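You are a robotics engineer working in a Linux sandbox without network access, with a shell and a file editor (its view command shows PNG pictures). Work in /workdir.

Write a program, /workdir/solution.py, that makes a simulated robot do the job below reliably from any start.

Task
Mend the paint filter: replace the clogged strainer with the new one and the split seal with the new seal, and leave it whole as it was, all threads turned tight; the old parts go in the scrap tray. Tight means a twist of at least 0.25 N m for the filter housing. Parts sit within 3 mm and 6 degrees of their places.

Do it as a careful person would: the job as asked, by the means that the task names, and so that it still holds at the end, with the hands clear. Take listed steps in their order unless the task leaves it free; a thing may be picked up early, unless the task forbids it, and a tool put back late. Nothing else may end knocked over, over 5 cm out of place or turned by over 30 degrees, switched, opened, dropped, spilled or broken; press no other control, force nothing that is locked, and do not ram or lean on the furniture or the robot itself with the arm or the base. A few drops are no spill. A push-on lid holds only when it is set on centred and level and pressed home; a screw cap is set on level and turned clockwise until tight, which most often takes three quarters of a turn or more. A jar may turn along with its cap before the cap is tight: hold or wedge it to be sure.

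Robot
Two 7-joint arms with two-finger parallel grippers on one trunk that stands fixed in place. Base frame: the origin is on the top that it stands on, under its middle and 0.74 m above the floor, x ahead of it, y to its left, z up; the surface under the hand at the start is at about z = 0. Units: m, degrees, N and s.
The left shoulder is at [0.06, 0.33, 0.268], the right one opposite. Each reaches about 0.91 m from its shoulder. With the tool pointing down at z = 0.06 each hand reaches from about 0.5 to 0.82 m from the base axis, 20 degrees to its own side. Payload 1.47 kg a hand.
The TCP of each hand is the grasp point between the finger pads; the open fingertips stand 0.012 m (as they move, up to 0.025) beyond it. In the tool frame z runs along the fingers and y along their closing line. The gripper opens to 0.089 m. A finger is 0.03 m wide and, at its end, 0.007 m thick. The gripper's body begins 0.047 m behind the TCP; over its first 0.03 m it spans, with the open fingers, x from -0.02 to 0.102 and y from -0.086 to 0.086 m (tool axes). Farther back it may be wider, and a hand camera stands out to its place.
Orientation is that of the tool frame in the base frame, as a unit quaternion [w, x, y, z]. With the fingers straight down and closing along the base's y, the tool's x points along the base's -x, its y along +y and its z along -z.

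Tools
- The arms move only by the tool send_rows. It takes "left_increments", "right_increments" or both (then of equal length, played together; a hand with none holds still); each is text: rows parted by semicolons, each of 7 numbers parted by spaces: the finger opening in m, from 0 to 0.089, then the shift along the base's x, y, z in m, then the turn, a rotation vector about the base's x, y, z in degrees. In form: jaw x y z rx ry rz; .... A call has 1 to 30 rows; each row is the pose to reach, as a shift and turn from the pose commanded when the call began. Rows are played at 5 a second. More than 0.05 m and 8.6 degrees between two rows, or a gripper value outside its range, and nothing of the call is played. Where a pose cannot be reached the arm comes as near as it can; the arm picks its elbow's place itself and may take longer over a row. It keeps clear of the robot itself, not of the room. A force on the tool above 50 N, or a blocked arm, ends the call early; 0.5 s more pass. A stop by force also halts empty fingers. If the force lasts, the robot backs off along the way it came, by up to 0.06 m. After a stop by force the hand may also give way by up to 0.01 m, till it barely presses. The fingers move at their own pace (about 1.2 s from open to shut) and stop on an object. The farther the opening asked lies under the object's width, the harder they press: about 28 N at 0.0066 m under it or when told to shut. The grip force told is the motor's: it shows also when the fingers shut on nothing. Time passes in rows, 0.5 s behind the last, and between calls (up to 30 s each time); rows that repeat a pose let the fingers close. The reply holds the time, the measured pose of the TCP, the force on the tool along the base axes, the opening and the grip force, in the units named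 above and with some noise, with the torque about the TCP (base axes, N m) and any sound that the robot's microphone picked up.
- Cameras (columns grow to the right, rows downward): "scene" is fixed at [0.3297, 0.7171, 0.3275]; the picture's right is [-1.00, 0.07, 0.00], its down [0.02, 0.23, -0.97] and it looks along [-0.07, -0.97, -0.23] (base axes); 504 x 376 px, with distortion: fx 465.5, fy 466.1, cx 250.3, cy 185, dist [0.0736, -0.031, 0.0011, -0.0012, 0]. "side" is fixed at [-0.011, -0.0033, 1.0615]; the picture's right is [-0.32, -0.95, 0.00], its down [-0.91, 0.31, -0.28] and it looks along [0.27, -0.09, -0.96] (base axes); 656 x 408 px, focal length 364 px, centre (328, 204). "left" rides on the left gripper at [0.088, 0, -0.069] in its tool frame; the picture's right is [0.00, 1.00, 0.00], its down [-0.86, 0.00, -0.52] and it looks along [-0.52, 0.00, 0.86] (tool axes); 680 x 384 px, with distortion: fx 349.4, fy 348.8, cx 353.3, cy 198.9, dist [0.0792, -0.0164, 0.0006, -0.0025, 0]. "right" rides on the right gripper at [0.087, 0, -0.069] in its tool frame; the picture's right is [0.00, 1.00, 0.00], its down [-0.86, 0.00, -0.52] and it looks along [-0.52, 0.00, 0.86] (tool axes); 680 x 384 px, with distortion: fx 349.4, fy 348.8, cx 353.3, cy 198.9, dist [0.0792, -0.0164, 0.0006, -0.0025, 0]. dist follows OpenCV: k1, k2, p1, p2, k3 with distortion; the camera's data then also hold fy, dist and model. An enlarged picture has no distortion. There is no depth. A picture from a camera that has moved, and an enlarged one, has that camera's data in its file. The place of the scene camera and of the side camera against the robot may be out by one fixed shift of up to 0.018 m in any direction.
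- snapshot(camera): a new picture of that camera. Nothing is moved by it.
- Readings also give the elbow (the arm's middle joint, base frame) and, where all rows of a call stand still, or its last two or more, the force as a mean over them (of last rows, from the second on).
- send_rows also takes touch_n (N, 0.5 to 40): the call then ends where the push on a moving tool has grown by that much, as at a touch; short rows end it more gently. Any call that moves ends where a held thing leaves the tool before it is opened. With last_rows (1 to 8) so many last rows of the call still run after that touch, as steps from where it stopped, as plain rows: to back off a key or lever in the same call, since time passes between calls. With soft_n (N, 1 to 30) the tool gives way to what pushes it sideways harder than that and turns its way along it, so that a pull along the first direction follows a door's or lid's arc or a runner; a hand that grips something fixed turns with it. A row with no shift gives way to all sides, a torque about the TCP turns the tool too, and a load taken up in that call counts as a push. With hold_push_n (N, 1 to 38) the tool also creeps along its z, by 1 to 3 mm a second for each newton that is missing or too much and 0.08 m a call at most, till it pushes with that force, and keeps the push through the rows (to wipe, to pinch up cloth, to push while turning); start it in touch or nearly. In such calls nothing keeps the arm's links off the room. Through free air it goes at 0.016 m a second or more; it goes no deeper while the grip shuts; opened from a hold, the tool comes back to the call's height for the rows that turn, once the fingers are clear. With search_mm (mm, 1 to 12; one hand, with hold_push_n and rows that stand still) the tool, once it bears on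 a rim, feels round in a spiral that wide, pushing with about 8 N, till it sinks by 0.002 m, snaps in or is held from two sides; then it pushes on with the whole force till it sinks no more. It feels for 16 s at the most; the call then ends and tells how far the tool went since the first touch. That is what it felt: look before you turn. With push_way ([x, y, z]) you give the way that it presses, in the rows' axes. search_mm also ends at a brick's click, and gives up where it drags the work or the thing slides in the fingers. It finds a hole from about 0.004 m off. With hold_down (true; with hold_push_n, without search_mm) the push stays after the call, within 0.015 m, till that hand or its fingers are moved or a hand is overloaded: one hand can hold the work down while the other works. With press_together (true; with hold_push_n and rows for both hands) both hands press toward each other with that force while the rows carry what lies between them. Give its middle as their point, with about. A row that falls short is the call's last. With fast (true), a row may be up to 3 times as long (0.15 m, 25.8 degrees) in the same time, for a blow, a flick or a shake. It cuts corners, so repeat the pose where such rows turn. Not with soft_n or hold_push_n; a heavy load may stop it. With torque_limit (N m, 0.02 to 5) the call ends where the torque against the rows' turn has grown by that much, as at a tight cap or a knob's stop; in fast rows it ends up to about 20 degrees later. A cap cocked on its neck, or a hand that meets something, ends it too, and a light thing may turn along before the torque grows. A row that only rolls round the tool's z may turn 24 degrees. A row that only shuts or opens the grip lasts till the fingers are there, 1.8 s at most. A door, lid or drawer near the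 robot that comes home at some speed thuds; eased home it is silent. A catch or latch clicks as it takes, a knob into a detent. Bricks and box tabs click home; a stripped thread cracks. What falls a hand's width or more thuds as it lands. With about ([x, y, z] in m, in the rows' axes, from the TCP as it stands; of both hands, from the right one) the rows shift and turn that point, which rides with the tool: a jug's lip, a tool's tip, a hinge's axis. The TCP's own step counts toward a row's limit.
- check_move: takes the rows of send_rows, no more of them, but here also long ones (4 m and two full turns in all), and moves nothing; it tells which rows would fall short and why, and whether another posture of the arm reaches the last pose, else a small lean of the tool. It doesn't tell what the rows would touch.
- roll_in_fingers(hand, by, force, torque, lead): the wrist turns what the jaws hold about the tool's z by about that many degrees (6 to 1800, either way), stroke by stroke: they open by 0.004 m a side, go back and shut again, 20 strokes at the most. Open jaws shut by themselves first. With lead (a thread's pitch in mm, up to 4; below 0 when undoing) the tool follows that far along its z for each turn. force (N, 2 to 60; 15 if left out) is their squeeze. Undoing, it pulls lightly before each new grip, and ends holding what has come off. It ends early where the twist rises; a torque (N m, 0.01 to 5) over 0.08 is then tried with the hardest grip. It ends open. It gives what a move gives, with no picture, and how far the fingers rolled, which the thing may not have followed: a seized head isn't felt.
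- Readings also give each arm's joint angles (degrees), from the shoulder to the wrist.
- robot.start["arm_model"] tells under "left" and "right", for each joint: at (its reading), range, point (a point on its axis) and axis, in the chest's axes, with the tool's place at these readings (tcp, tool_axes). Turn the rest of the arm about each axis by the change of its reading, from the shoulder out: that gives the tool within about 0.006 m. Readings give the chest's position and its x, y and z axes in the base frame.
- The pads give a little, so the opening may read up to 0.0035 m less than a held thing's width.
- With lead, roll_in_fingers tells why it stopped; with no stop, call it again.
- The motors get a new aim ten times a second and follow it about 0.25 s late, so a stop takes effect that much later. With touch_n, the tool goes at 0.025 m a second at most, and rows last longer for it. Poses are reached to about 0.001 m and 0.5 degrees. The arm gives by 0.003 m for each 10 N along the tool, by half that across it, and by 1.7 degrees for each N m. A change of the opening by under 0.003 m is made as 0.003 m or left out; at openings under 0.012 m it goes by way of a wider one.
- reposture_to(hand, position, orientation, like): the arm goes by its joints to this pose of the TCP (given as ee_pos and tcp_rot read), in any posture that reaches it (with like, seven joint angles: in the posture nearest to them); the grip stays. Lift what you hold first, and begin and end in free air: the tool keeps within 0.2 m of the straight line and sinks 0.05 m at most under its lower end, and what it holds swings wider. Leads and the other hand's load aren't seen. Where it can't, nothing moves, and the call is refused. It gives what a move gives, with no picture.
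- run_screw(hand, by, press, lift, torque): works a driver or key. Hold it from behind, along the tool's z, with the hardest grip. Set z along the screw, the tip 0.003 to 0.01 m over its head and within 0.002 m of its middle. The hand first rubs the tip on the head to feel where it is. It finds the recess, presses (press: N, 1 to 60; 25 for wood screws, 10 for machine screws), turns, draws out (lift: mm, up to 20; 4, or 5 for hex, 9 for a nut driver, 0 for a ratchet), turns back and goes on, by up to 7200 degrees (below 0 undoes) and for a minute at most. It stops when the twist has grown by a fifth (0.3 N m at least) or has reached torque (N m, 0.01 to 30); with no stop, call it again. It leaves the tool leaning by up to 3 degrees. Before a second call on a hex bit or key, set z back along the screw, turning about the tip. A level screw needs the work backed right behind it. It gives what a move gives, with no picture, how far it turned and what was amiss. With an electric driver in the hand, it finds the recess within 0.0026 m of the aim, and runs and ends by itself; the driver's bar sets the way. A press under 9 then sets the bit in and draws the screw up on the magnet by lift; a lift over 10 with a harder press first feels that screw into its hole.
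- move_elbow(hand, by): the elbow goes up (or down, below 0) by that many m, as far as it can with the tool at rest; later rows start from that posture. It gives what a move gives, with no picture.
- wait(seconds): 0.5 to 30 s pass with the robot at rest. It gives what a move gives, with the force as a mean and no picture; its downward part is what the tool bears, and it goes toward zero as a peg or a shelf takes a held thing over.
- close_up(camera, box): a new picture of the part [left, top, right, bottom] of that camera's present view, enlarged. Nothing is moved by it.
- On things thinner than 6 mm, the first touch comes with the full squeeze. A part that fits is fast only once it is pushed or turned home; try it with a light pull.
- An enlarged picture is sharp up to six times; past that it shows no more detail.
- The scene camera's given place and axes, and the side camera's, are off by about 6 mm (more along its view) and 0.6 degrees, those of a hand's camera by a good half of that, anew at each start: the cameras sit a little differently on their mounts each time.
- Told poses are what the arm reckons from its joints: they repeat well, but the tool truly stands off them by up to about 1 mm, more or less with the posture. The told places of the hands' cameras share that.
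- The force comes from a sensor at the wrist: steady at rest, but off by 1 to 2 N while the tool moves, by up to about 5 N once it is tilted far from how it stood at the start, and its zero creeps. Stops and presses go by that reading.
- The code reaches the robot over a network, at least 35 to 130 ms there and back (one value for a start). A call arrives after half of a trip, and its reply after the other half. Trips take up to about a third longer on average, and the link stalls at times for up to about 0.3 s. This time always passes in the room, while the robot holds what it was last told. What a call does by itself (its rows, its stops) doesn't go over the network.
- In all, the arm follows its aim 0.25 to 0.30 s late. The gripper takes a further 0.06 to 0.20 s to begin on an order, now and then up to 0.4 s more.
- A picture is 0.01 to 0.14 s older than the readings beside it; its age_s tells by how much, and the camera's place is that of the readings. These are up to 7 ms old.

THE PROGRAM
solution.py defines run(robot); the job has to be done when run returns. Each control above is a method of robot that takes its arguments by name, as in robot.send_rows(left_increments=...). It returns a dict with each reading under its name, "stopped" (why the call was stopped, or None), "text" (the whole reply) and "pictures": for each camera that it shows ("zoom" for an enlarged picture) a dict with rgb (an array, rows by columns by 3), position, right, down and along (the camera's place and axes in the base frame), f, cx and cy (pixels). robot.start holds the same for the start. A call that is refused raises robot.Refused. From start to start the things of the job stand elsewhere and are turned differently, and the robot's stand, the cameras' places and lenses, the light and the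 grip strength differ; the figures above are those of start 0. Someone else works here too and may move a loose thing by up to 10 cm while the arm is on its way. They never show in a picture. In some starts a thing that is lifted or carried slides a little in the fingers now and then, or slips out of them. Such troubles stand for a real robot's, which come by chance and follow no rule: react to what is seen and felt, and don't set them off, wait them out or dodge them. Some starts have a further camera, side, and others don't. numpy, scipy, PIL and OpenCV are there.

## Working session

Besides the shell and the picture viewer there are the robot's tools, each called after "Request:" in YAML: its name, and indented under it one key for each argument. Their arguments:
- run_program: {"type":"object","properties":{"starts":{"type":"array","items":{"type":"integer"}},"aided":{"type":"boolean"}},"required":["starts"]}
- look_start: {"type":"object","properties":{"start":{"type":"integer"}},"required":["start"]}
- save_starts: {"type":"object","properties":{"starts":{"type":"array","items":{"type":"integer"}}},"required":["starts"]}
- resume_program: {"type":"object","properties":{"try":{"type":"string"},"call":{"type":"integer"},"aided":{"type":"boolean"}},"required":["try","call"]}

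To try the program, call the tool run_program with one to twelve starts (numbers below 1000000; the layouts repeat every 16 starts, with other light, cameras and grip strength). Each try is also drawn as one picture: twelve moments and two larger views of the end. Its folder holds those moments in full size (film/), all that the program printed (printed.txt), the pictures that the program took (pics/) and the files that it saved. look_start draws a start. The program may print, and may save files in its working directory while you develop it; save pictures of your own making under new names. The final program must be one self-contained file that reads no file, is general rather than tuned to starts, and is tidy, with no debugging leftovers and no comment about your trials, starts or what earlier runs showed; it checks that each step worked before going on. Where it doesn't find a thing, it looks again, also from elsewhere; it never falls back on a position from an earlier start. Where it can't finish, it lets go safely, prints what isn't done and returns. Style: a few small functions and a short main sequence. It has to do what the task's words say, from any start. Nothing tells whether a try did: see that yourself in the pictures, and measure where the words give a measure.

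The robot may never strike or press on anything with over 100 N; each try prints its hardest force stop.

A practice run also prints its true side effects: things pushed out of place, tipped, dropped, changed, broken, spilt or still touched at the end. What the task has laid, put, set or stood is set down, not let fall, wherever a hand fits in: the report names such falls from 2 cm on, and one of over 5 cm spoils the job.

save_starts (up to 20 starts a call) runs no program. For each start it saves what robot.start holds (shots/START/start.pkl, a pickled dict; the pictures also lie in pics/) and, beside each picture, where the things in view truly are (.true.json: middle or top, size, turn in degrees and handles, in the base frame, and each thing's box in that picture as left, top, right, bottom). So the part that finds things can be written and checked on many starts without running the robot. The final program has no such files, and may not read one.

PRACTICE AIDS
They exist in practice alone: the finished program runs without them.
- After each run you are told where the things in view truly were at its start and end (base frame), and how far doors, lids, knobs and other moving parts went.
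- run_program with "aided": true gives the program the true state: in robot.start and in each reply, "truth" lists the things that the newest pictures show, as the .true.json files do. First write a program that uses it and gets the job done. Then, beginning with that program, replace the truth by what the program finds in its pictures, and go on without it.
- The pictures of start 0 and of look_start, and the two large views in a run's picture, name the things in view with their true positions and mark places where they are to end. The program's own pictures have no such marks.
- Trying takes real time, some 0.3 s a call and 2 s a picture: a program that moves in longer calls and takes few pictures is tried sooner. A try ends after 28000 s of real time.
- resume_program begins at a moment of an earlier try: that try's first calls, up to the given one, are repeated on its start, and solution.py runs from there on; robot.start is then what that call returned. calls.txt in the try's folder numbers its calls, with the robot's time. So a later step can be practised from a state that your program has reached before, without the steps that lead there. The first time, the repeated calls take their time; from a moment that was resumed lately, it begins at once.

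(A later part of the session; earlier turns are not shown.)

```bash
cd /workdir && cat dev/wrap.py dev/mk.sh dev/dropper.py dev/data.py dev/odd.py dev/sum.sh dev/lg.sh; echo ------; cat /tmp/g.py; echo ------; cat /tmp/d.py; echo -----; cat /tmp/n.py; echo ----; cat /tmp/l.py; ls runs
```

```text
# ---- development wrapper ----
import pickle as _pickle, time as _time, builtins as _b
class _Spy:
    def __init__(s, robot):
        s._r = robot; s.start = robot.start; s.Refused = robot.Refused; s.n = 0; s.f = open('log.txt', 'w'); s.truth = {}; s.seenmove = set(); s.fresh = set(); s.last = {}
        s.keep('start', robot.start)
    def keep(s, name, r):
        if 'truth' in r:
            t = r['truth']; t = t['things'] if isinstance(t, dict) else t
            new = {th['name']: th for th in t if 'centre' in th}
            for k, th in new.items():
                o = s.truth.get(k)
                if o and k in ('scrap tray', 'leaflet', 'new seal', 'new strainer') and k not in s.seenmove and np.linalg.norm(np.subtract(o['centre'], th['centre'])) > 0.004 and abs(o['centre'][2] - th['centre'][2]) < 0.01:
                    s.f.write(f">> MOVED {k} {o['centre']} -> {th['centre']} yaw {o['yaw']}->{th['yaw']}\n"); s.seenmove.add(k)
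            s.truth.update(new); s.fresh = set(new)
        if r.get('pictures'):
            q = dict(r); q['last'] = s.last; q['pictures'] = {k: {a: b for a, b in v.items() if a != 'rgb'} | {'png': cv2.imencode('.png', v['rgb'][..., ::-1])[1]} for k, v in r['pictures'].items()}
            _pickle.dump(q, open(f'v{s.n:03d}.pkl', 'wb'))
    def __getattr__(s, name):
        def call(**k):
            s.n += 1
            a = {x: (y.split(';')[-1].strip() + f' /{y.count(";") + 1}' if x.endswith('increments') else y) for x, y in k.items()}
            try: r = getattr(s._r, name)(**k)
            except s.Refused as e:
                s.f.write(f'#{s.n} {name} {a} REFUSED {e}\n'); s.f.flush(); raise
            h = k.get('hand') or ('right' if 'right_increments' in k or k.get('camera') == 'right' else 'left')
            extra = ' | '.join(l for l in r['text'].split('\n') if not l.startswith(('left_', 'right_', 'chest', 'clock', 'stops so', 'left joints', 'right joints')))
            if name == 'wait': pass
            elif name == 'snapshot': s.f.write(f'#{s.n} snap {k["camera"]}\n')
            elif h + '_ee_pos' in r:
                s.f.write(f"#{s.n} t={r['clock']} {name} {list(a.values())} p={r[h+'_ee_pos']} F={r[h+'_contact_force']} Tz={r[h+'_torque'][2]} gap={r[h+'_finger_gap']} g={r[h+'_grip_force']} q={[round(v) for v in r[h+'_joint angles']]} {extra}\n")
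            else: s.f.write(f'#{s.n} {name} {a} {extra}\n')
            if 'left_ee_pos' in r: s.last = {x: y for x, y in r.items() if x.endswith(('ee_pos', 'tcp_rot', 'finger_gap'))}
            s.f.flush(); s.keep(name, r)
            return r
        return call
_run = run
def run(robot):
    global SPY
    SPY = _Spy(robot)
    def both(*a):
        _b.print(*a); SPY.f.write('>> ' + ' '.join(map(str, a)) + '\n'); SPY.f.flush()
    globals()['print'] = both
    _run(SPY)
def dbg(*a):
    SPY.f.write('.. ' + ' '.join(str(np.round(x, 4)) if isinstance(x, (np.ndarray, float, np.floating)) else str(x) for x in a) + '\n'); SPY.f.flush()

def TRUE(name):
    name = name if name in SPY.truth else 'filter ' + name
    t = SPY.truth.get(name)
    return None if t is None else f"T{t['centre']}t{t['tilt']}" + ('' if name in SPY.fresh else '?')
def HELD(hand, part):
    name = part.name if part.name in SPY.truth else 'filter ' + part.name
    t = SPY.truth.get(name)
    if t is None: return None
    return f"inhand {np.round(hand.tool.inv().apply(t['centre'] - hand.position) * 1000, 1)} tilt {t['tilt']} gap {hand.read('finger_gap')}" + ('' if name in SPY.fresh else '?')
#!/bin/bash
cd /workdir/dev; cat main.py $1 wrap.py > /workdir/solution.py; python3 -c "import ast;ast.parse(open('/workdir/solution.py').read())"

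# ---- data collection: let parts fall and photograph them ----
def _truepos(name):
    name = name if name in SPY.truth else 'filter ' + name
    return SPY.truth[name]
def run(robot):
    rng = np.random.default_rng(int(abs(robot.start['pictures']['left']['position'][0]) * 1e6))
    hand, bench = survey(robot)
    centre_on_filter(hand, bench)
    def fall(part):
        foot = bench.free_spot(hand, part)
        carry(hand, bench, part, foot)
        hand.slide(foot + (part.grasp + rng.uniform(0.06, 0.2)) * UP)
        hand.fingers(OPEN); hand.robot.wait(seconds=4)
        V = look_at(hand, bench, foot, SURVEY)
        dbg('fallen high', part.name, foot, TRUE(part.name))
        t = _truepos(part.name); c = np.array(t['centre'])
        look_at(hand, bench, c, LOOK)
        t = _truepos(part.name); c = np.array(t['centre'])
        dbg('fallen low', part.name, foot, t)
        bench.feet[part] = at_height(c, 0)
        return t
    for part in (HOUSING, RETAINER, OLD_STRAINER, CORE, OLD_SEAL, NEW_STRAINER):
        if part is NEW_STRAINER: locate(hand, bench, part)
        if not grasp(hand, bench, part, ()): return
        if part is HOUSING: unscrew(hand)
        t = fall(part)
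        for _ in range(2):
            if t['tilt'] > 3 or apart(bench.post(hand, bench.feet[part], 0), bench.feet[part]) > 0.02 or part is OLD_SEAL: break
            if not grasp(hand, bench, part, ()): break
            t = fall(part)
import pickle, glob, cv2, numpy as np
def load(run):
    out=[]
    for f in sorted(glob.glob(f'/workdir/runs/{run}/v*.pkl')):
        r=pickle.load(open(f,'rb')); r['n']=int(f.split('/v')[-1][:-4])
        for p in r['pictures'].values(): p['rgb']=cv2.imdecode(p.pop('png'),1)[...,::-1].copy()
        out.append(r)
    return out
def truth(r):
    t=r.get('truth',[]); t=t['things'] if isinstance(t,dict) else t
    return {th['name']:th for th in t if 'centre' in th}
def sheet(ims, cols, w, path='/workdir/tmp/v.png'):
    ims=[cv2.resize(i if i.ndim==3 else cv2.cvtColor(i,cv2.COLOR_GRAY2RGB),(w,int(i.shape[0]*w/i.shape[1])),interpolation=cv2.INTER_AREA) for i in ims]
    h=max(i.shape[0] for i in ims); ims=[np.pad(i,((0,h-i.shape[0]),(0,0),(0,0))) for i in ims]
    while len(ims)%cols: ims.append(ims[0]*0)
    cv2.imwrite(path,np.vstack([np.hstack(ims[i:i+cols]) for i in range(0,len(ims),cols)])[...,::-1])
RUNS=['012_start0','013_start17','012_start2','013_start19','013_start4','013_start21','013_start22','013_start7','013_start8','013_start9','013_start10','012_start11','013_start12','013_start13','012_start14','013_start15']
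def alltruth(R):
    T={}
    for r in R: T.update(truth(r))
    return T
def views(R, View, gap=0.0887):
    from scipy.spatial.transform import Rotation
    s=R[0]; out=[]
    for r in R[1:]:
        side=list(r['pictures'])[0]
        if side not in('left','right'): continue
        A=lambda p: Rotation.from_matrix(np.array([p['right'],p['down'],p['along']]).T)
        p0=s['pictures'][side]; T0=Rotation.from_quat(s[side+'_tcp_rot'],scalar_first=True); p=r['pictures'][side]
        tool=A(p)*A(p0).inv()*T0; tcp=p['position']-tool.apply(T0.inv().apply(np.array(p0['position'])-s[side+'_ee_pos']))
        v=View(p,tcp,tool,r.get('gap',gap)); v.side=side; v.n=r['n']; v.truth=truth(r); out.append(v)
    return out
import re
def jobviews(run, View, want=None):
    """Views of a whole-job run, each with .tag (the dbg line that follows it) and .truth"""
    from scipy.spatial.transform import Rotation
    L=open(f'/workdir/runs/{run}/log.txt').read().split('\n'); tags={}; bias=np.zeros(3); pend=[]
    for l in L:
        m=re.match(r'#(\d+) snap (\w+)',l)
        if m: pend.append(int(m[1])); tags[int(m[1])]=[m[2],'',bias]
        elif l.startswith('.. ') and not l.startswith('..  '):
            for n in pend: tags[n][1]=l[3:]
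            pend=[]
            m=re.search(r'bias \[([^]]*)\]',l)
            if m: bias=np.array([float(x) for x in m[1].split()])
    out=[]
    for n,(side,tag,b) in tags.items():
        if want and not re.match(want,tag): continue
        r=pickle.load(open(f'/workdir/runs/{run}/v{n:03d}.pkl','rb')); p=r['pictures'][side]; p['rgb']=cv2.imdecode(p.pop('png'),1)[...,::-1].copy(); q=r['last']
        v=View(p,np.array(q[side+'_ee_pos']),Rotation.from_quat(q[side+'_tcp_rot'],scalar_first=True),q[side+'_finger_gap'],b)
        v.rgb=p['rgb']; v.tag=tag; v.n=n; v.side=side; v.truth={k.replace('filter ',''):t for k,t in truth(r).items()}; out.append(v)
    return out
def rectify(v,foot,half,z0,z1,px=0.0002):
    """Picture on the upright plane through the part's axis that faces the camera"""
    import main
    d=v.eye-foot; d[2]=0; d/=np.linalg.norm(d); s=np.cross([0,0,1],d)
    u,z=np.meshgrid(np.arange(-half,half,px),np.arange(z1,z0,-px))
    P=foot+u[...,None]*s+z[...,None]*np.array([0,0,1.]); m=v.project(P).astype(np.float32)
    return cv2.remap(v.rgb,m[...,0],m[...,1],cv2.INTER_CUBIC)
import re,sys,glob
for run in sorted(glob.glob(f'/workdir/runs/{sys.argv[1]}*')):
    out=[]; t=0
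    for l in open(run+'/log.txt'):
        m=re.match(r'#(\d+) t=([\d.]+)',l)
        if m: t=f'{float(m[2]):.0f}s#{m[1]}'
        if l.startswith('>>'): out.append(f'{t} {l[3:].strip()}')
        elif 'left the tool' in l or 'heard' in l or 'its limit' in l or 'blocked' in l:
            out.append(f"{t} {l.split()[2]} {re.search(r'p=.*?]',l)[0]} "+('LOST ' if 'left the tool' in l else '')+('LIMIT ' if 'its limit' in l else '')+('BLOCKED ' if 'blocked' in l else '')+(re.search(r'heard: \w+',l)[0] if 'heard' in l else ''))
        elif re.match(r'\.\. (grasp|let go) .* False',l) or l.startswith(('.. searched','.. tip','.. unsure')): out.append(t+' '+re.sub(r' +',' ',l[3:].strip().split(' F ')[0]))
        elif m:=re.match(r'\.\. touch (.*) (\S+)$',l):
            try:
                if abs(float(m[2]))>2: out.append(f'{t} touch {m[1]} {m[2]}')
            except: out.append(t+' '+re.sub(r' +',' ',l[3:].strip()))
        elif m:=re.match(r'\.\. tight (\S+) (\S+)',l):
            if not 1000<float(m[1])<1300 or m[2]!='True': out.append(l[3:].strip())
        elif re.match(r'\.\. locate.*None',l): out.append(t+' '+re.sub(r' +',' ',l[3:].strip()))
    print(run.split('/')[-1], '; '.join(out)[:int(sys.argv[2]) if len(sys.argv)>2 else 900])
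#!/bin/bash
grep -E "^(\.\.|>>)|roll_in|REFUSED|reach|left the tool|limit|blocked|sound|thud" /workdir/runs/$1/log.txt | grep -vE "^\.\.   (cand|twists|tray)|^\.\. (survey)" | sed -E 's/np\.float64//g; s/array//g; s/ +/ /g; s/ q=\[[^]]*\]//; s/reposture_to \[.(left|right)., \[[^]]*\], \[[^]]*\], \[[^]]*\]\]/repo \1/' | cut -c1-${2:-220}
#!/bin/bash
grep -v " snap " /workdir/runs/$1/log.txt | sed -E -e 's/reposture_to \[.(left|right)., \[[^]]*\], \[[^]]*\], \[[^]]*\]\]/repo \1/' -e 's/([0-9]\.[0-9]{4})[0-9]+/\1/g' -e 's/0\.0000/0/g' -e 's/send_rows/rows/' -e "s/the force on the tool changed by as much as was asked.*/TOUCH/" -e 's/stopped: //'
------
import sys,time; sys.path.insert(0,'/workdir/dev')
from data import *
import main; from main import *
main.dbg=lambda *a: None
for run in RUNS:
    R=load(run); T=alltruth(R); V=views(R[:11],View); t=time.time(); b=Bench(V)
    print(run[4:].ljust(8),[None if f is None else round(float(apart(f,T[p.name if p.name in T else 'filter '+p.name]['centre']))*1000,1) for p,f in b.feet.items()], np.round((b.tray[0]-T['scrap tray']['centre'])[:2]*1000), wrap(2*(b.tray[1]-T['scrap tray']['yaw']))/2, round(time.time()-t,1))
------
import sys,time; sys.path.insert(0,'/workdir/dev')
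from data import *
import main; from main import *
log=[]
main.dbg=lambda *a:log.append(a)
P={p.name:p for p in (HOUSING,RETAINER,CORE,NEW_STRAINER,NEW_SEAL)}
res={n:[] for n in P}
for run in sorted(glob.glob('/workdir/runs/01[45]_*')):
    run=run.split('/')[-1]
    V=jobviews(run,View,'locate')
    for a,b in zip(V[::2],V[1::2]):
        name=[n for n in P if a.tag.split(' ',1)[1].startswith(n)][0]; part=P[name]
        if name not in b.truth: continue
        T=np.array(b.truth[name]['centre']); log.clear()
        spot([a,b],part,at_height(b.tcp,0)+square(0.13,0.004),0.016)
        tr=[(round(float(l[3]),2),round(float(l[4]),2),round(float(apart(l[2],T))*1000)) for l in log if apart(l[2],T)<0.025]
        fa=[(round(float(l[3]),2),round(float(l[4]),2)) for l in log if apart(l[2],T)>0.05 and l[4]>0.2]
        res[name].append((run[4:],tr,fa))
for n in res:
    print(n)
    for r in res[n]: print('  ',*r)
-----
import sys,time,types; sys.path.insert(0,'/workdir/dev')
from data import *
import main; from main import *
main.dbg=lambda *a:None
P={p.name:p for p in (HOUSING,RETAINER,CORE,NEW_STRAINER,NEW_SEAL,OLD_STRAINER,OLD_SEAL)}
ims=[]
for run in sorted(glob.glob('/workdir/runs/017_*')):
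    run=run.split('/')[-1]
    V=jobviews(run,View,'fallen low'); seen=set()
    for v in V:
        if v.tag in seen: continue
        seen.add(v.tag)
        t=eval(v.tag[v.tag.index('{'):]); part=P[t['name'].replace('filter ','')]; c=np.array(t['centre'])
        if t['name'] not in {('filter '+k if k in('housing','core','retainer') else k) for k in v.truth} or c[2]<0 or (sys.argv[1:] and part.name not in sys.argv): continue
        U=[u for u in V if u.tag==v.tag]; t0=time.time()
        foot,axis,col,ed=find_pose(U,part,c+square(0.05,0.003))
        H=part.height+(part.knob[1] if part.knob else 0)
        print(run[-7:],part.name.ljust(17),'true tilt',t['tilt'],'yaw',t['yaw'],'| tilt',round(np.degrees(np.arccos(axis[2]))),'az',round(azimuth(axis)),'err',np.round((foot+axis*H/2-c)*1000,1),round(col,2),round(ed,2),round(time.time()-t0,1))
        u=U[0]; h=190 if part.height>0.05 else 90; p=u.project(c); k=200/h
        im=cv2.resize(cv2.getRectSubPix(u.rgb,(h,h),tuple(map(float,p))),(200,200),interpolation=cv2.INTER_CUBIC)
        pts,_,sh=outline(part,foot[None],axis[None],u.eye)
        for q in (u.project(pts[sh])-p)*k+99.5: cv2.circle(im,(int(round(q[0])),int(round(q[1]))),1,(0,255,0),-1)
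        ims.append(im)
sheet(ims,9,200)
----
import sys,time,types; sys.path.insert(0,'/workdir/dev')
from data import *
import main; from main import *
main.dbg=lambda *a:None
ims=[]
for run in sorted(glob.glob('/workdir/runs/017_*')):
    run=run.split('/')[-1]
    V=jobviews(run,View,'fallen low'); seen=set()
    for v in V:
        if v.tag in seen: continue
        seen.add(v.tag)
        t=eval(v.tag[v.tag.index('{'):]); f=np.array([float(x) for x in v.tag.split('[')[1].split(']')[0].split()])
        print(run[-7:],t['name'].ljust(17),'dist',round(float(apart(f,t['centre'])),2),'tilt',t['tilt'],'z',t['centre'][2],'yaw',t['yaw'],{k:t[k] for k in t if k not in('name','centre','size','yaw','tilt','foot_top_z')})
        if t['name'] in sys.argv:
            for u in [u for u in V if u.tag==v.tag]:
                p=u.project(np.array(t['centre'])); h=int(sys.argv[1])
                im=cv2.getRectSubPix(u.rgb,(h,h),tuple(map(float,p))); im=cv2.resize(im,(200,200),interpolation=cv2.INTER_CUBIC); cv2.putText(im,str(t['tilt']),(2,14),0,0.5,(0,0,255),1); ims.append(im)
sheet(ims,9,200)
012_start0
012_start11
012_start14
012_start2
013_start10
013_start12
013_start13
013_start15
013_start17
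013_start19
013_start21
013_start22
013_start4
013_start7
013_start8
013_start9
014_start0
014_start5
015_start1
015_start10
015_start11
015_start12
015_start14
015_start2
015_start3
015_start4
015_start6
015_start7
015_start8
015_start9
016_start14
016_start2
017_start17
017_start24
017_start25
017_start27
017_start29
017_start31
018_start32
018_start33
018_start34
018_start36
018_start37
018_start38
018_start39
018_start43
018_start44
018_start45
018_start46
018_start47
```

```bash
cd /workdir && python3 /tmp/g.py; python3 /tmp/n.py housing core retainer
```

```text
start0   [3.3, 6.6, 3.0] [4. 4.] 0.0 7.5
start17  [3.6, 4.0, 3.4] [0. 5.] 0.0 7.5
start2   [4.3, 1.6, 1.5] [-3. -5.] 0.0 8.3
start19  [1.7, 2.2, 3.3] [ 3. -4.] 0.0 7.4
start4   [2.0, 0.3, 1.3] [0. 2.] -1.0 8.3
start21  [3.7, 4.8, 2.2] [ 4. -2.] 1.0 8.3
start22  [1.6, 1.2, 2.9] [ 2. -5.] 0.0 7.2
start7   [1.3, 2.2, 2.1] [-3. -3.] 0.0 8.3
start8   [3.7, 6.0, 3.9] [-1. -3.] 1.0 8.1
start9   [3.2, 2.4, 3.0] [ 3. -3.] 0.0 7.4
start10  [1.4, 3.0, 1.0] [ 3. -4.] 0.0 7.4
start11  [3.5, 1.4, 1.8] [ 2. -1.] 2.0 7.0
start12  [0.8, 1.4, 1.2] [-1.  2.] 1.0 7.3
start13  [3.8, 3.2, 2.6] [1. 2.] 0.0 8.0
start14  [0.7, 1.2, 3.0] [4. 2.] 0.0 7.5
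start15  [5.2, 2.6, 4.7] [2. 0.] 0.0 7.6
start17 housing           true tilt 90 yaw 48.0 | tilt 90 az -42 err [-0.9  0.3  0.5] 0.9 0.28 2.0
start17 retainer          true tilt 90 yaw -46.0 | tilt 93 az 44 err [-1.3  0.4  1. ] 0.91 0.37 1.0
start17 core              true tilt 0 yaw -21.0 | tilt 0 az -121 err [-1.1  0.4 -2.8] 0.91 0.35 0.8
start17 core              true tilt 0 yaw -34.0 | tilt 180 az -103 err [-1.3  0.1 -3.7] 0.91 0.35 0.8
start24 housing           true tilt 90 yaw 119.0 | tilt 89 az -151 err [ 0.3 -0.3 -0.9] 0.89 0.26 1.8
start24 retainer          true tilt 180 yaw 68.0 | tilt 176 az 117 err [ 0.3  0.5 -1.3] 0.91 0.42 1.0
start24 core              true tilt 0 yaw -73.0 | tilt 0 az 3 err [-0.6 -0.3 -2.5] 0.91 0.32 0.8
start24 core              true tilt 0 yaw -81.0 | tilt 180 az 77 err [ 0.2 -0.8 -2.6] 0.91 0.33 0.8
start24 core              true tilt 0 yaw -81.0 | tilt 180 az 174 err [ 0.2 -0.3 -3.9] 0.91 0.32 0.9
start25 housing           true tilt 90 yaw -47.0 | tilt 85 az -139 err [-0.3 -2.   0.9] 0.81 0.25 1.8
start25 retainer          true tilt 140 yaw -6.0 | tilt 161 az 38 err [ 0.3 -5.3  4.4] 0.89 0.34 1.0
start25 core              true tilt 90 yaw 36.0 | tilt 88 az -55 err [ 1.7 -3.1  5.4] 0.91 0.32 0.7
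start27 housing           true tilt 90 yaw 17.0 | tilt 90 az -73 err [ 1.1 -0.9 -1.5] 0.91 0.28 1.7
start27 retainer          true tilt 180 yaw -74.0 | tilt 178 az -143 err [ 0.1 -0.5 -2.1] 0.9 0.41 0.9
start27 core              true tilt 0 yaw -41.0 | tilt 179 az -112 err [ 1.4 -0.4 -2.9] 0.91 0.33 0.7
start29 housing           true tilt 90 yaw 38.0 | tilt 91 az -52 err [ 1.2 -2.6 -0.5] 0.91 0.28 1.8
start29 retainer          true tilt 90 yaw -49.0 | tilt 91 az -139 err [-0.2  0.1 -0.6] 0.91 0.36 0.9
start29 core              true tilt 90 yaw 132.0 | tilt 89 az -138 err [-0.8 -0.3 -1.6] 0.91 0.33 0.8
start31 housing           true tilt 90 yaw -51.0 | tilt 91 az -142 err [ 0.  -0.7  0.1] 0.85 0.26 1.8
start31 retainer          true tilt 89 yaw -50.0 | tilt 83 az 38 err [8.1 4.6 0.1] 0.78 0.26 0.9
start31 core              true tilt 90 yaw -11.0 | tilt 90 az 79 err [ 0.5 -0.8 -2.8] 0.89 0.36 0.7
```

View /workdir/start0/pics/000_scene.png

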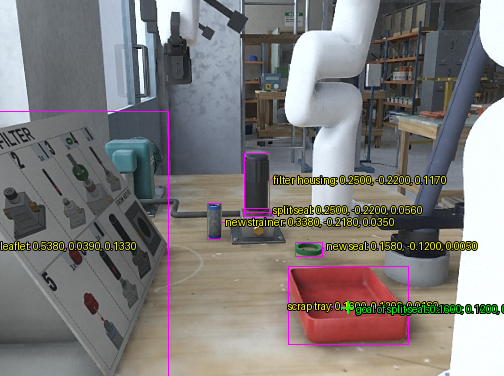

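View /workdir/tmp/v.png

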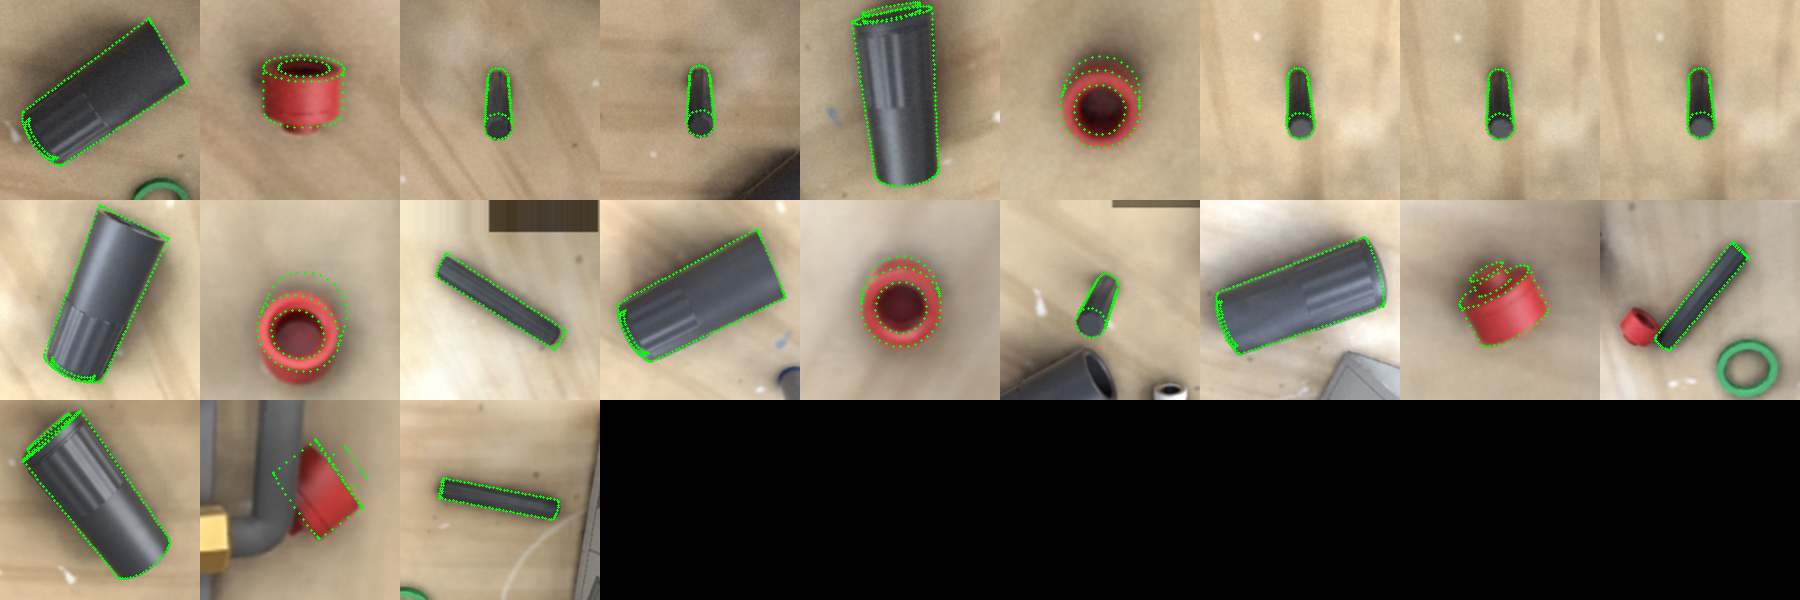

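```bash
cd /workdir && dev/lg.sh 018_start45 | grep -n "" | sed -n '/grasp housing/,$p' | head -24 | cut -c1-330; echo; dev/lg.sh 018_start46 | sed -n '/grasp housing/,$p' | head -30 | cut -c1-330
```

```text
46:.. grasp housing True off [-1.   0.7  0. ] F [ 0.6203 -2.533  -0.0952]
47:#57 t=153.5 roll_in_fingers ['left', -900, np.float64(-1.5), 30] p=[0.5697, 0.0504, 0.1531] F=[0.0, 0.1, 0.0] Tz=-0.01 gap=0.0739 g=0.1 q=[39, 25, -12, 97, 6, 58, 156] fingers rolled: -781.0 | strokes: 6
48:#58 t=208.0 roll_in_fingers ['left', -900, np.float64(-1.5), 30] p=[0.5702, 0.0498, 0.1539] F=[0.1, 0.0, 0.0] Tz=0.0 gap=0.0723 g=0.1 q=[14, 25, 17, 98, -8, 57, -27] fingers rolled: -387.0 | strokes: 5 | it turns too hard, or the strokes slip, at about 0.79 N m
49:#59 t=250.6 roll_in_fingers ['left', -900, np.float64(-1.5), 30] p=[0.5691, 0.0427, 0.1547] F=[-0.3, 0.2, -0.1] Tz=0.0 gap=0.0 g=21.0 q=[30, 25, -1, 96, 1, 59, 89] fingers rolled: -206.0 | strokes: 5 | the grip shut on nothing
50:#60 t=251.8 rows ['0 0 0 0 0 0 0 /3'] p=[0.5691, 0.0427, 0.1547] F=[-0.3, 0.2, -0.1] Tz=0.01 gap=0.0 g=20.7 q=[30, 25, -1, 96, 1, 59, 89] 
51:#61 t=254.0 rows ['0 0 0 0.0120 0.9235 0.0082 -0.0032 /8', 10] p=[0.5692, 0.0427, 0.1668] F=[-0.2, 0.1, 0.0] Tz=0.0 gap=0.0 g=21.2 q=[30, 25, -1, 94, 1, 61, 89] 
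52:..   spot housing [0.275 0.12 ] 0.1026
53:#62 t=257.4 rows ['0 0 0 0.1232 0.2556 0.0164 -0.0032 /14'] p=[0.5687, 0.0425, 0.2898] F=[-0.2, 0.2, -0.1] Tz=0.0 gap=0.0 g=21.0 q=[31, 22, -1, 78, 0, 80, 90] 
54:#63 t=259.6 rows ['0.0660 0 0 0 0 0 0 /3'] p=[0.5687, 0.0425, 0.2896] F=[-0.2, 0.2, 0.0] Tz=0.0 gap=0.0656 g=0.0 q=[31, 22, -1, 78, 0, 80, 90] 
55:.. let go housing False [0.5711 0.0501 0.06  ]
56:#64 t=261.2 rows ['0.0890 0 0 0 0 0 0 /3'] p=[0.5687, 0.0425, 0.2896] F=[-0.2, 0.1, 0.0] Tz=0.0 gap=0.0883 g=0.0 q=[31, 22, -1, 78, 0, 80, 90] 
57:#65 t=262.6 repo left p=[0.5704, 0.05, 0.2204] F=[-0.3, 0.2, 0.1] Tz=0.0 gap=0.0883 g=0.1 q=[29, 22, -1, 89, 0, 69, 120] 
58:#68 t=267.0 repo left p=[0.5697, 0.0497, 0.22] F=[-0.1, 0.0, 0.0] Tz=0.01 gap=0.0883 g=0.1 q=[28, 22, 2, 90, -1, 68, 0] 
59:#71 t=271.4 repo left p=[0.5702, 0.0502, 0.2202] F=[-0.1, 0.0, 0.1] Tz=0.0 gap=0.0883 g=0.0 q=[27, 22, 2, 90, -1, 68, -119] 
60:..   cand housing [0.5851 0.0321 0.    ] 0.4548 0.1922 3
61:..   cand housing [0.5731 0.0601 0.    ] 0.3504 0.1891 3
62:..   cand housing [6.011e-01 1.000e-04 0.000e+00] 0.3208 0.1588 3
63:..   cand housing [0.5531 0.0321 0.    ] 0.3058 0.1786 3
64:..   cand housing [0.6611 0.1641 0.    ] 0.3015 0.1497 2
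65:..   cand housing [ 0.6171 -0.0479  0.    ] 0.2962 0.1231 2
66:.. locate housing guess [0.5711 0.0501 0.    ] None 3 T[0.575, 0.08, 0.117]t25
67:#74 t=278.1 rows ['0.0890 0 0 0.2000 0.2208 0.0617 -0.2332 /21'] p=[0.5701, 0.0498, 0.4201] F=[-0.3, 0.1, 0.0] Tz=0.0 gap=0.0883 g=0.0 q=[27, 35, 4, 34, -2, 110, -120] 
68:#75 t=279.3 rows ['0.0890 0 0 0 0 0 0 /3'] p=[0.5701, 0.05, 0.4199] F=[-0.3, 0.1, 0.0] Tz=0.0 gap=0.0883 g=0.1 q=[27, 35, 4, 35, -2, 110, -120] 
69:#76 t=280.7 repo left p=[0.5197, 0.0798, 0.4196] F=[-0.2, 0.1, -0.1] Tz=0.0 gap=0.0883 g=0.0 q=[25, 14, 4, 68, -1, 98, -119] 

.. grasp housing True off [ 0.2 -0.6  0. ] F [2.6459 3.1084 0.1928]
#58 t=148.4 roll_in_fingers ['left', -900, np.float64(-1.5), 30] p=[0.52, 0.0501, 0.1524] F=[-0.6, 0.1, -0.4] Tz=-0.01 gap=0.0739 g=0.0 q=[39, 17, -9, 108, 3, 55, 158] fingers rolled: -651.0 | strokes: 6
#59 t=212.1 roll_in_fingers ['left', -900, np.float64(-1.5), 30] p=[0.52, 0.051, 0.1587] F=[-0.1, 0.8, -3.2] Tz=-0.01 gap=0.0487 g=28.1 q=[37, 17, -7, 107, 3, 56, 158] fingers rolled: -720.0 | strokes: 5 | it has come off its thread and is still held
#60 t=213.4 rows ['0 0 0 0 0 0 0 /3'] p=[0.5199, 0.051, 0.1585] F=[-0.2, 0.8, -2.9] Tz=-0.01 gap=0.0487 g=27.2 q=[37, 17, -7, 107, 3, 56, 158] 
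#61 t=215.7 rows ['0 0 0 0.0120 0.2118 -0.3546 -0.0002 /8', 10] p=[0.5202, 0.0508, 0.1715] F=[-0.4, 1.1, -3.4] Tz=-0.01 gap=0.0487 g=27.6 q=[38, 16, -7, 106, 2, 58, 159] 
..   spot housing [0.355 0.07 ] 0.1
#62 t=218.9 rows ['0 0 0 0.1185 -0.1034 0.0492 -0.0002 /13'] p=[0.5197, 0.0504, 0.2899] F=[-0.3, 0.8, -3.0] Tz=-0.01 gap=0.0487 g=27.3 q=[37, 12, -7, 92, 1, 76, 159] 
..   twists housing [(160, 0.0), (150, 0.0), (140, 0.0)]
#63 t=221.3 repo left p=[0.3558, 0.0701, 0.2897] F=[0.1, 1.1, -2.9] Tz=-0.01 gap=0.0487 g=27.4 q=[42, -16, 0, 124, 0, 73, 160] 
#64 t=227.7 rows ['0 -0.0008 -0.0001 -0.1397 -0.0985 0.0585 -0.0536 /28', 4] p=[0.3551, 0.07, 0.1502] F=[0.0, 1.1, -3.1] Tz=-0.01 gap=0.0487 g=27.2 q=[40, -8, 1, 140, 0, 49, 160] 
#65 t=230.4 rows ['0 -0.0001 0 -0.0402 -0.0400 0.1570 -0.0536 /10', 4] p=[0.3552, 0.0697, 0.1102] F=[-0.3, 0.8, -3.3] Tz=-0.01 gap=0.0487 g=27.5 q=[40, -4, 1, 142, 1, 41, 159] 
#66 t=234.1 rows ['0 -0.0002 0.0003 -0.0262 0.2370 -0.2739 0.0448 /19', 3] p=[0.3543, 0.0702, 0.0903] F=[-0.5, 1.0, -2.8] Tz=-0.01 gap=0.0487 g=26.8 q=[40, -1, 2, 144, 0, 37, 160] stopped in row 16 (left hand): TOUCH
.. touch housing 0.3
#67 t=235.8 rows ['0.0660 0 0 0 0 0 0 /3'] p=[0.3543, 0.07, 0.089] F=[-0.8, 0.8, -2.9] Tz=0.0 gap=0.0661 g=0.0 q=[40, -1, 2, 144, 0, 37, 160] 
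#68 t=239.5 rows ['0.0660 0 0 0.1310 -0 -0 -0.0536 /15'] p=[0.3546, 0.0703, 0.2203] F=[0.0, 1.2, -3.1] Tz=-0.01 gap=0.0661 g=0.1 q=[39, -14, 3, 133, 1, 61, 159] 
.. let go housing True [0.3543 0.0702 0.    ]
..   twists retainer [(130, 0.252), (40, 0.253), (-50, 0.254)]
#69 t=241.8 repo left p=[0.5202, 0.0508, 0.2201] F=[-0.5, 0.9, -0.4] Tz=-0.01 gap=0.0664 g=0.0 q=[33, 14, -2, 101, 0, 65, 130] 
#70 t=242.8 rows ['0.0440 0.0007 0.0001 -0.0001 0.0124 -0.1616 0.2043 /2'] p=[0.521, 0.0517, 0.22] F=[-0.3, 0.8, -0.4] Tz=0.0 gap=0.0444 g=0.0 q=[33, 14, -2, 101, 1, 65, 130] 
#71 t=245.5 rows ['0.0440 -0.0001 -0.0008 -0.0440 0.0124 -0.1615 -0.4419 /10', 6] p=[0.5206, 0.0503, 0.1758] F=[-0.3, 0.7, -0.3] Tz=-0.01 gap=0.0444 g=0.1 q=[33, 16, -2, 106, 0, 58, 130] 
#72 t=247.9 rows ['0.0440 0.0003 0.0006 -0.0078 -0.0373 0.4848 0.2043 /5', 6] p=[0.5214, 0.0509, 0.1678] F=[-0.3, 0.7, -0.1] Tz=-0.01 gap=0.0444 g=0.0 q=[33, 16, -2, 106, 1, 58, 129] 
#73 t=249.8 rows ['0 0 0 0 0 0 0 /3'] p=[0.5214, 0.0509, 0.1678] F=[-0.2, 0.6, 0.0] Tz=-0.01 gap=0.0275 g=27.4 q=[33, 16, -2, 106, 1, 58, 129] 
.. grasp retainer True off [ 0.5 -0.  -0.2] F [ 0.6232 -0.108   0.0015]
..   spot retainer [ 0.485 -0.115] 0.1
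#74 t=251.9 rows ['0 0 0 0.0592 -0.0621 -0.2486 0.2043 /7'] p=[0.5219, 0.0511, 0.2276] F=[-0.4, 0.7, -0.5] Tz=-0.01 gap=0.0275 g=28.2 q=[33, 13, -2, 101, 1, 66, 130] 
..   twists retainer [(130, 0.0), (120, 0.0), (140, 0.0)]
#75 t=254.1 repo left p=[0.4858, -0.1139, 0.2267] F=[-0.2, 0.7, -0.5] Tz=0.0 gap=0.0275 g=27.9 q=[46, 29, 0, 78, 0, 73, 130] 
#76 t=261.1 rows ['0 -0.0008 -0.0011 -0.1397 0.0853 0.0764 -0.1550 /28', 4] p=[0.4844, -0.1166, 0.0871] F=[-0.4, 1.0, -0.5] Tz=-0.01 gap=0.0275 g=27.5 q=[46, 37, 0, 89, 0, 54, 130] 
#77 t=263.8 rows ['0 0.0006 0.0016 -0.0401 0.0853 0.0764 -0.1550 /10', 4] p=[0.4849, -0.115, 0.047] F=[-0.1, 1.0, -0.7] Tz=0.0 gap=0.0275 g=27.7 q=[46, 40, 0, 90, 0, 50, 130] 
#78 t=267.7 rows ['0 0.0001 0 -0.0260 -0.2560 -0.2293 0.3303 /19', 3] p=[0.485, -0.1153, 0.0271] F=[-0.3, 0.6, -0.5] Tz=0.0 gap=0.0275 g=27.8 q=[46, 42, 0, 91, 0, 47, 130] stopped in row 17 (left hand): TOUCH
```

```bash
cd /workdir && grep -h "roll_in" runs/018_*/log.txt runs/015_*/log.txt | grep -E "'?-[0-9]+" | grep -E "\[.(left|right)., -" | sed -E 's/q=\[[^]]*\]//; s/\[.(left|right)., //' | cut -c1-250 | head -60
```

```text
#59 t=155.3 roll_in_fingers -900, np.float64(-1.5), 30] p=[0.2498, -0.2199, 0.1531] F=[0.2, 0.0, 0.1] Tz=-0.01 gap=0.0742 g=0.0  fingers rolled: -721.0 | strokes: 6
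#60 t=220.2 roll_in_fingers -900, np.float64(-1.5), 30] p=[0.2507, -0.2198, 0.1566] F=[0.4, 0.1, -0.4] Tz=0.0 gap=0.0742 g=0.0  fingers rolled: -720.0 | strokes: 5
#61 t=285.4 roll_in_fingers -900, np.float64(-1.5), 30] p=[0.2497, -0.2192, 0.1594] F=[0.2, -0.3, 0.0] Tz=0.0 gap=0.0742 g=0.1  fingers rolled: -720.0 | strokes: 5
#60 t=160.5 roll_in_fingers -900, np.float64(-1.5), 30] p=[0.57, 0.0504, 0.1534] F=[-0.1, -0.4, 0.2] Tz=0.01 gap=0.0732 g=0.0  fingers rolled: -721.0 | strokes: 6
#61 t=236.3 roll_in_fingers -900, np.float64(-1.5), 30] p=[0.5696, 0.0504, 0.1556] F=[-0.1, 0.0, 0.4] Tz=0.0 gap=0.0736 g=0.1  fingers rolled: -622.0 | strokes: 6
#62 t=277.9 roll_in_fingers -900, np.float64(-1.5), 30] p=[0.5703, 0.0509, 0.1594] F=[-0.6, -0.1, 0.1] Tz=0.01 gap=0.0752 g=0.1  fingers rolled: -219.0 | strokes: 5 | stopped: it turns too hard, or the strokes slip, at about 0.89 N m
#66 t=330.2 roll_in_fingers -900, np.float64(-1.5), 30] p=[0.5712, 0.0494, 0.1657] F=[-0.3, -0.3, -2.7] Tz=0.01 gap=0.05 g=27.6  fingers rolled: -501.0 | strokes: 6 | stopped: it has come off its thread and is still held
#58 t=146.6 roll_in_fingers -900, np.float64(-1.5), 30] p=[0.3752, 0.0914, 0.1525] F=[0.2, 0.4, -0.1] Tz=0.0 gap=0.0732 g=0.0  fingers rolled: -740.0 | strokes: 5
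#59 t=193.6 roll_in_fingers -900, np.float64(-1.5), 30] p=[0.3741, 0.0917, 0.1585] F=[0.1, -0.1, -2.8] Tz=-0.01 gap=0.0483 g=27.6  fingers rolled: -550.0 | strokes: 4 | stopped: it has come off its thread and is still held
#118 t=251.4 roll_in_fingers -900, np.float64(-1.5), 30] p=[0.3746, 0.0924, 0.1543] F=[0.3, 0.2, -0.1] Tz=0.0 gap=0.0745 g=0.1  fingers rolled: -851.0 | strokes: 6
#119 t=298.8 roll_in_fingers -900, np.float64(-1.5), 30] p=[0.3738, 0.0918, 0.1603] F=[0.6, -0.2, -2.4] Tz=-0.01 gap=0.0496 g=27.4  fingers rolled: -550.0 | strokes: 4 | stopped: it has come off its thread and is still held
#58 t=145.1 roll_in_fingers -900, np.float64(-1.5), 30] p=[0.3746, 0.0921, 0.1537] F=[0.5, 0.2, -0.2] Tz=0.0 gap=0.0733 g=0.0  fingers rolled: -740.0 | strokes: 5
#59 t=193.4 roll_in_fingers -900, np.float64(-1.5), 30] p=[0.374, 0.0927, 0.1595] F=[0.7, 0.0, -2.5] Tz=0.0 gap=0.0489 g=26.7  fingers rolled: -550.0 | strokes: 4 | stopped: it has come off its thread and is still held
#58 t=156.9 roll_in_fingers -900, np.float64(-1.5), 30] p=[0.2499, -0.2204, 0.1541] F=[0.0, -0.4, -0.3] Tz=0.0 gap=0.0731 g=0.1  fingers rolled: -790.0 | strokes: 6
#59 t=204.3 roll_in_fingers -900, np.float64(-1.5), 30] p=[0.2499, -0.2186, 0.1603] F=[0.1, -0.3, -2.8] Tz=0.01 gap=0.0492 g=27.1  fingers rolled: -540.0 | strokes: 4 | stopped: it has come off its thread and is still held
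#59 t=145.5 roll_in_fingers -900, np.float64(-1.5), 30] p=[0.3743, 0.0921, 0.1536] F=[-0.2, -0.1, -0.1] Tz=-0.01 gap=0.0732 g=0.0  fingers rolled: -750.0 | strokes: 5
#60 t=193.0 roll_in_fingers -900, np.float64(-1.5), 30] p=[0.3741, 0.0925, 0.1597] F=[-0.2, 0.1, -2.8] Tz=-0.01 gap=0.0485 g=27.3  fingers rolled: -540.0 | strokes: 4 | stopped: it has come off its thread and is still held
#59 t=153.0 roll_in_fingers -900, np.float64(-1.5), 30] p=[0.4025, -0.12, 0.1536] F=[-0.5, -0.1, -0.3] Tz=-0.02 gap=0.0732 g=0.1  fingers rolled: -740.0 | strokes: 5
#60 t=186.1 roll_in_fingers -900, np.float64(-1.5), 30] p=[0.403, -0.1202, 0.1589] F=[-0.3, -0.1, -2.8] Tz=-0.02 gap=0.0485 g=24.5  fingers rolled: -360.0 | strokes: 3 | stopped: it has come off its thread and is still held
#57 t=143.3 roll_in_fingers -900, np.float64(-1.5), 30] p=[0.3, -0.1706, 0.1547] F=[0.2, 0.5, 0.1] Tz=0.0 gap=0.0744 g=0.1  fingers rolled: -730.0 | strokes: 5
#58 t=208.8 roll_in_fingers -900, np.float64(-1.5), 30] p=[0.2998, -0.169, 0.1569] F=[-0.1, 0.3, 0.0] Tz=0.0 gap=0.0744 g=0.0  fingers rolled: -720.0 | strokes: 5
#59 t=257.2 roll_in_fingers -900, np.float64(-1.5), 30] p=[0.3008, -0.1694, 0.1627] F=[-0.1, 0.2, -2.8] Tz=-0.01 gap=0.0496 g=28.0  fingers rolled: -540.0 | strokes: 4 | stopped: it has come off its thread and is still held
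#57 t=153.5 roll_in_fingers -900, np.float64(-1.5), 30] p=[0.5697, 0.0504, 0.1531] F=[0.0, 0.1, 0.0] Tz=-0.01 gap=0.0739 g=0.1  fingers rolled: -781.0 | strokes: 6
#58 t=208.0 roll_in_fingers -900, np.float64(-1.5), 30] p=[0.5702, 0.0498, 0.1539] F=[0.1, 0.0, 0.0] Tz=0.0 gap=0.0723 g=0.1  fingers rolled: -387.0 | strokes: 5 | stopped: it turns too hard, or the strokes slip, at about 0.79 N m
#59 t=250.6 roll_in_fingers -900, np.float64(-1.5), 30] p=[0.5691, 0.0427, 0.1547] F=[-0.3, 0.2, -0.1] Tz=0.0 gap=0.0 g=21.0  fingers rolled: -206.0 | strokes: 5 | stopped: the grip shut on nothing
#58 t=148.4 roll_in_fingers -900, np.float64(-1.5), 30] p=[0.52, 0.0501, 0.1524] F=[-0.6, 0.1, -0.4] Tz=-0.01 gap=0.0739 g=0.0  fingers rolled: -651.0 | strokes: 6
#59 t=212.1 roll_in_fingers -900, np.float64(-1.5), 30] p=[0.52, 0.051, 0.1587] F=[-0.1, 0.8, -3.2] Tz=-0.01 gap=0.0487 g=28.1  fingers rolled: -720.0 | strokes: 5 | stopped: it has come off its thread and is still held
#59 t=152.4 roll_in_fingers -900, np.float64(-1.5), 30] p=[0.4695, 0.0498, 0.154] F=[0.0, 0.5, 0.1] Tz=-0.01 gap=0.0745 g=0.0  fingers rolled: -841.0 | strokes: 6
#60 t=217.3 roll_in_fingers -900, np.float64(-1.5), 30] p=[0.4701, 0.0496, 0.1568] F=[0.0, 0.1, 0.2] Tz=-0.01 gap=0.0735 g=0.2  fingers rolled: -710.0 | strokes: 5
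#61 t=235.4 roll_in_fingers -900, np.float64(-1.5), 30] p=[0.47, 0.0502, 0.1614] F=[0.1, 0.2, -2.8] Tz=-0.01 gap=0.0488 g=27.4  fingers rolled: -180.0 | strokes: 2 | stopped: it has come off its thread and is still held
#60 t=150.0 roll_in_fingers -900, np.float64(-1.5), 30] p=[0.5702, 0.0498, 0.1536] F=[-0.2, 0.3, -0.1] Tz=-0.01 gap=0.0733 g=0.1  fingers rolled: -801.0 | strokes: 6
#61 t=183.3 roll_in_fingers -900, np.float64(-1.5), 30] p=[0.57, 0.0505, 0.1587] F=[-0.3, -0.4, -2.9] Tz=-0.01 gap=0.0491 g=27.5  fingers rolled: -360.0 | strokes: 3 | stopped: it has come off its thread and is still held
#60 t=158.0 roll_in_fingers -900, np.float64(-1.5), 30] p=[0.2504, -0.2201, 0.1535] F=[0.3, -0.2, -0.1] Tz=0.0 gap=0.0743 g=0.0  fingers rolled: -801.0 | strokes: 6
#61 t=223.8 roll_in_fingers -900, np.float64(-1.5), 30] p=[0.2495, -0.2178, 0.1563] F=[0.1, -0.3, 0.2] Tz=0.0 gap=0.0736 g=0.1  fingers rolled: -720.0 | strokes: 5
#62 t=242.2 roll_in_fingers -900, np.float64(-1.5), 30] p=[0.2493, -0.2208, 0.1607] F=[0.0, -0.4, -2.9] Tz=-0.01 gap=0.0489 g=27.2  fingers rolled: -180.0 | strokes: 2 | stopped: it has come off its thread and is still held
#60 t=150.7 roll_in_fingers -900, np.float64(-1.5), 30] p=[0.4029, -0.1196, 0.1534] F=[-0.2, -0.1, -0.1] Tz=0.0 gap=0.074 g=0.1  fingers rolled: -820.0 | strokes: 6
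#61 t=213.0 roll_in_fingers -900, np.float64(-1.5), 30] p=[0.403, -0.1204, 0.1594] F=[-0.2, -0.2, -2.9] Tz=-0.01 gap=0.0491 g=28.3  fingers rolled: -720.0 | strokes: 5 | stopped: it has come off its thread and is still held
#60 t=148.3 roll_in_fingers -900, np.float64(-1.5), 30] p=[0.3001, -0.17, 0.1528] F=[0.1, 0.0, -0.4] Tz=0.0 gap=0.0748 g=0.1  fingers rolled: -720.0 | strokes: 5
#61 t=195.5 roll_in_fingers -900, np.float64(-1.5), 30] p=[0.2993, -0.1688, 0.1577] F=[0.0, 0.0, -2.9] Tz=-0.01 gap=0.0484 g=27.3  fingers rolled: -540.0 | strokes: 4 | stopped: it has come off its thread and is still held
#60 t=144.2 roll_in_fingers -900, np.float64(-1.5), 30] p=[0.5198, 0.0496, 0.1528] F=[0.1, 0.3, -0.1] Tz=0.01 gap=0.074 g=0.1  fingers rolled: -750.0 | strokes: 5
#61 t=218.9 roll_in_fingers -900, np.float64(-1.5), 30] p=[0.5189, 0.05, 0.1558] F=[0.1, 0.0, 0.3] Tz=0.01 gap=0.0728 g=0.1  fingers rolled: -622.0 | strokes: 6
#62 t=288.6 roll_in_fingers -900, np.float64(-1.5), 30] p=[0.5173, 0.0502, 0.1589] F=[0.1, 0.0, 0.3] Tz=0.01 gap=0.0736 g=0.0  fingers rolled: -880.0 | strokes: 6
#63 t=320.9 roll_in_fingers -900, np.float64(-1.5), 30] p=[0.518, 0.0491, 0.1641] F=[-0.1, 0.3, -2.8] Tz=0.01 gap=0.0491 g=27.5  fingers rolled: -350.0 | strokes: 3 | stopped: it has come off its thread and is still held
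#60 t=147.1 roll_in_fingers -900, np.float64(-1.5), 30] p=[0.3747, 0.0915, 0.153] F=[0.4, -0.1, -0.4] Tz=0.0 gap=0.0744 g=0.0  fingers rolled: -851.0 | strokes: 6
#61 t=180.0 roll_in_fingers -900, np.float64(-1.5), 30] p=[0.3742, 0.0914, 0.1583] F=[0.8, -0.2, -3.0] Tz=0.0 gap=0.0497 g=27.4  fingers rolled: -370.0 | strokes: 3 | stopped: it has come off its thread and is still held
#61 t=151.3 roll_in_fingers -900, np.float64(-1.5), 30] p=[0.2499, -0.2199, 0.1535] F=[0.1, 0.2, -0.3] Tz=0.0 gap=0.0743 g=0.0  fingers rolled: -800.0 | strokes: 5
#62 t=198.8 roll_in_fingers -900, np.float64(-1.5), 30] p=[0.2494, -0.2195, 0.1593] F=[0.2, 0.1, -2.6] Tz=0.0 gap=0.0488 g=24.6  fingers rolled: -540.0 | strokes: 4 | stopped: it has come off its thread and is still held
#61 t=154.7 roll_in_fingers -900, np.float64(-1.5), 30] p=[0.3749, 0.0919, 0.1537] F=[0.1, 0.1, 0.0] Tz=0.0 gap=0.0731 g=0.1  fingers rolled: -751.0 | strokes: 6
#62 t=201.9 roll_in_fingers -900, np.float64(-1.5), 30] p=[0.3749, 0.0918, 0.1593] F=[-0.3, 0.2, -2.7] Tz=0.0 gap=0.0483 g=27.9  fingers rolled: -540.0 | strokes: 4 | stopped: it has come off its thread and is still held
#61 t=152.8 roll_in_fingers -900, np.float64(-1.5), 30] p=[0.2502, -0.22, 0.1531] F=[0.3, 0.2, 0.1] Tz=0.0 gap=0.0736 g=0.0  fingers rolled: -790.0 | strokes: 5
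#62 t=215.8 roll_in_fingers -900, np.float64(-1.5), 30] p=[0.2501, -0.2206, 0.1589] F=[0.0, 0.2, -2.7] Tz=-0.01 gap=0.0491 g=27.3  fingers rolled: -720.0 | strokes: 5 | stopped: it has come off its thread and is still held
#60 t=143.5 roll_in_fingers -900, np.float64(-1.5), 30] p=[0.3752, 0.0923, 0.1534] F=[-0.1, 0.2, -0.1] Tz=0.01 gap=0.0733 g=0.0  fingers rolled: -750.0 | strokes: 5
#61 t=209.9 roll_in_fingers -900, np.float64(-1.5), 30] p=[0.374, 0.0932, 0.1565] F=[0.6, -0.3, 0.3] Tz=0.0 gap=0.0733 g=0.0  fingers rolled: -720.0 | strokes: 5
#62 t=228.2 roll_in_fingers -900, np.float64(-1.5), 30] p=[0.3756, 0.0908, 0.1609] F=[0.5, -0.2, -2.3] Tz=0.0 gap=0.0484 g=28.0  fingers rolled: -180.0 | strokes: 2 | stopped: it has come off its thread and is still held
#60 t=154.0 roll_in_fingers -900, np.float64(-1.5), 30] p=[0.3743, 0.0926, 0.1534] F=[-0.4, 0.3, 0.0] Tz=0.0 gap=0.0732 g=0.1  fingers rolled: -741.0 | strokes: 6
#61 t=201.4 roll_in_fingers -900, np.float64(-1.5), 30] p=[0.3734, 0.0929, 0.1593] F=[-0.1, 0.5, -2.5] Tz=-0.01 gap=0.0483 g=27.1  fingers rolled: -550.0 | strokes: 4 | stopped: it has come off its thread and is still held
#59 t=149.8 roll_in_fingers -900, np.float64(-1.5), 30] p=[0.5196, 0.0503, 0.1526] F=[0.8, 0.1, 0.1] Tz=0.02 gap=0.0744 g=0.0  fingers rolled: -781.0 | strokes: 6
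#60 t=213.6 roll_in_fingers -900, np.float64(-1.5), 30] p=[0.5198, 0.0497, 0.1594] F=[1.1, 0.1, -2.9] Tz=0.0 gap=0.0488 g=23.9  fingers rolled: -720.0 | strokes: 5 | stopped: it has come off its thread and is still held
```

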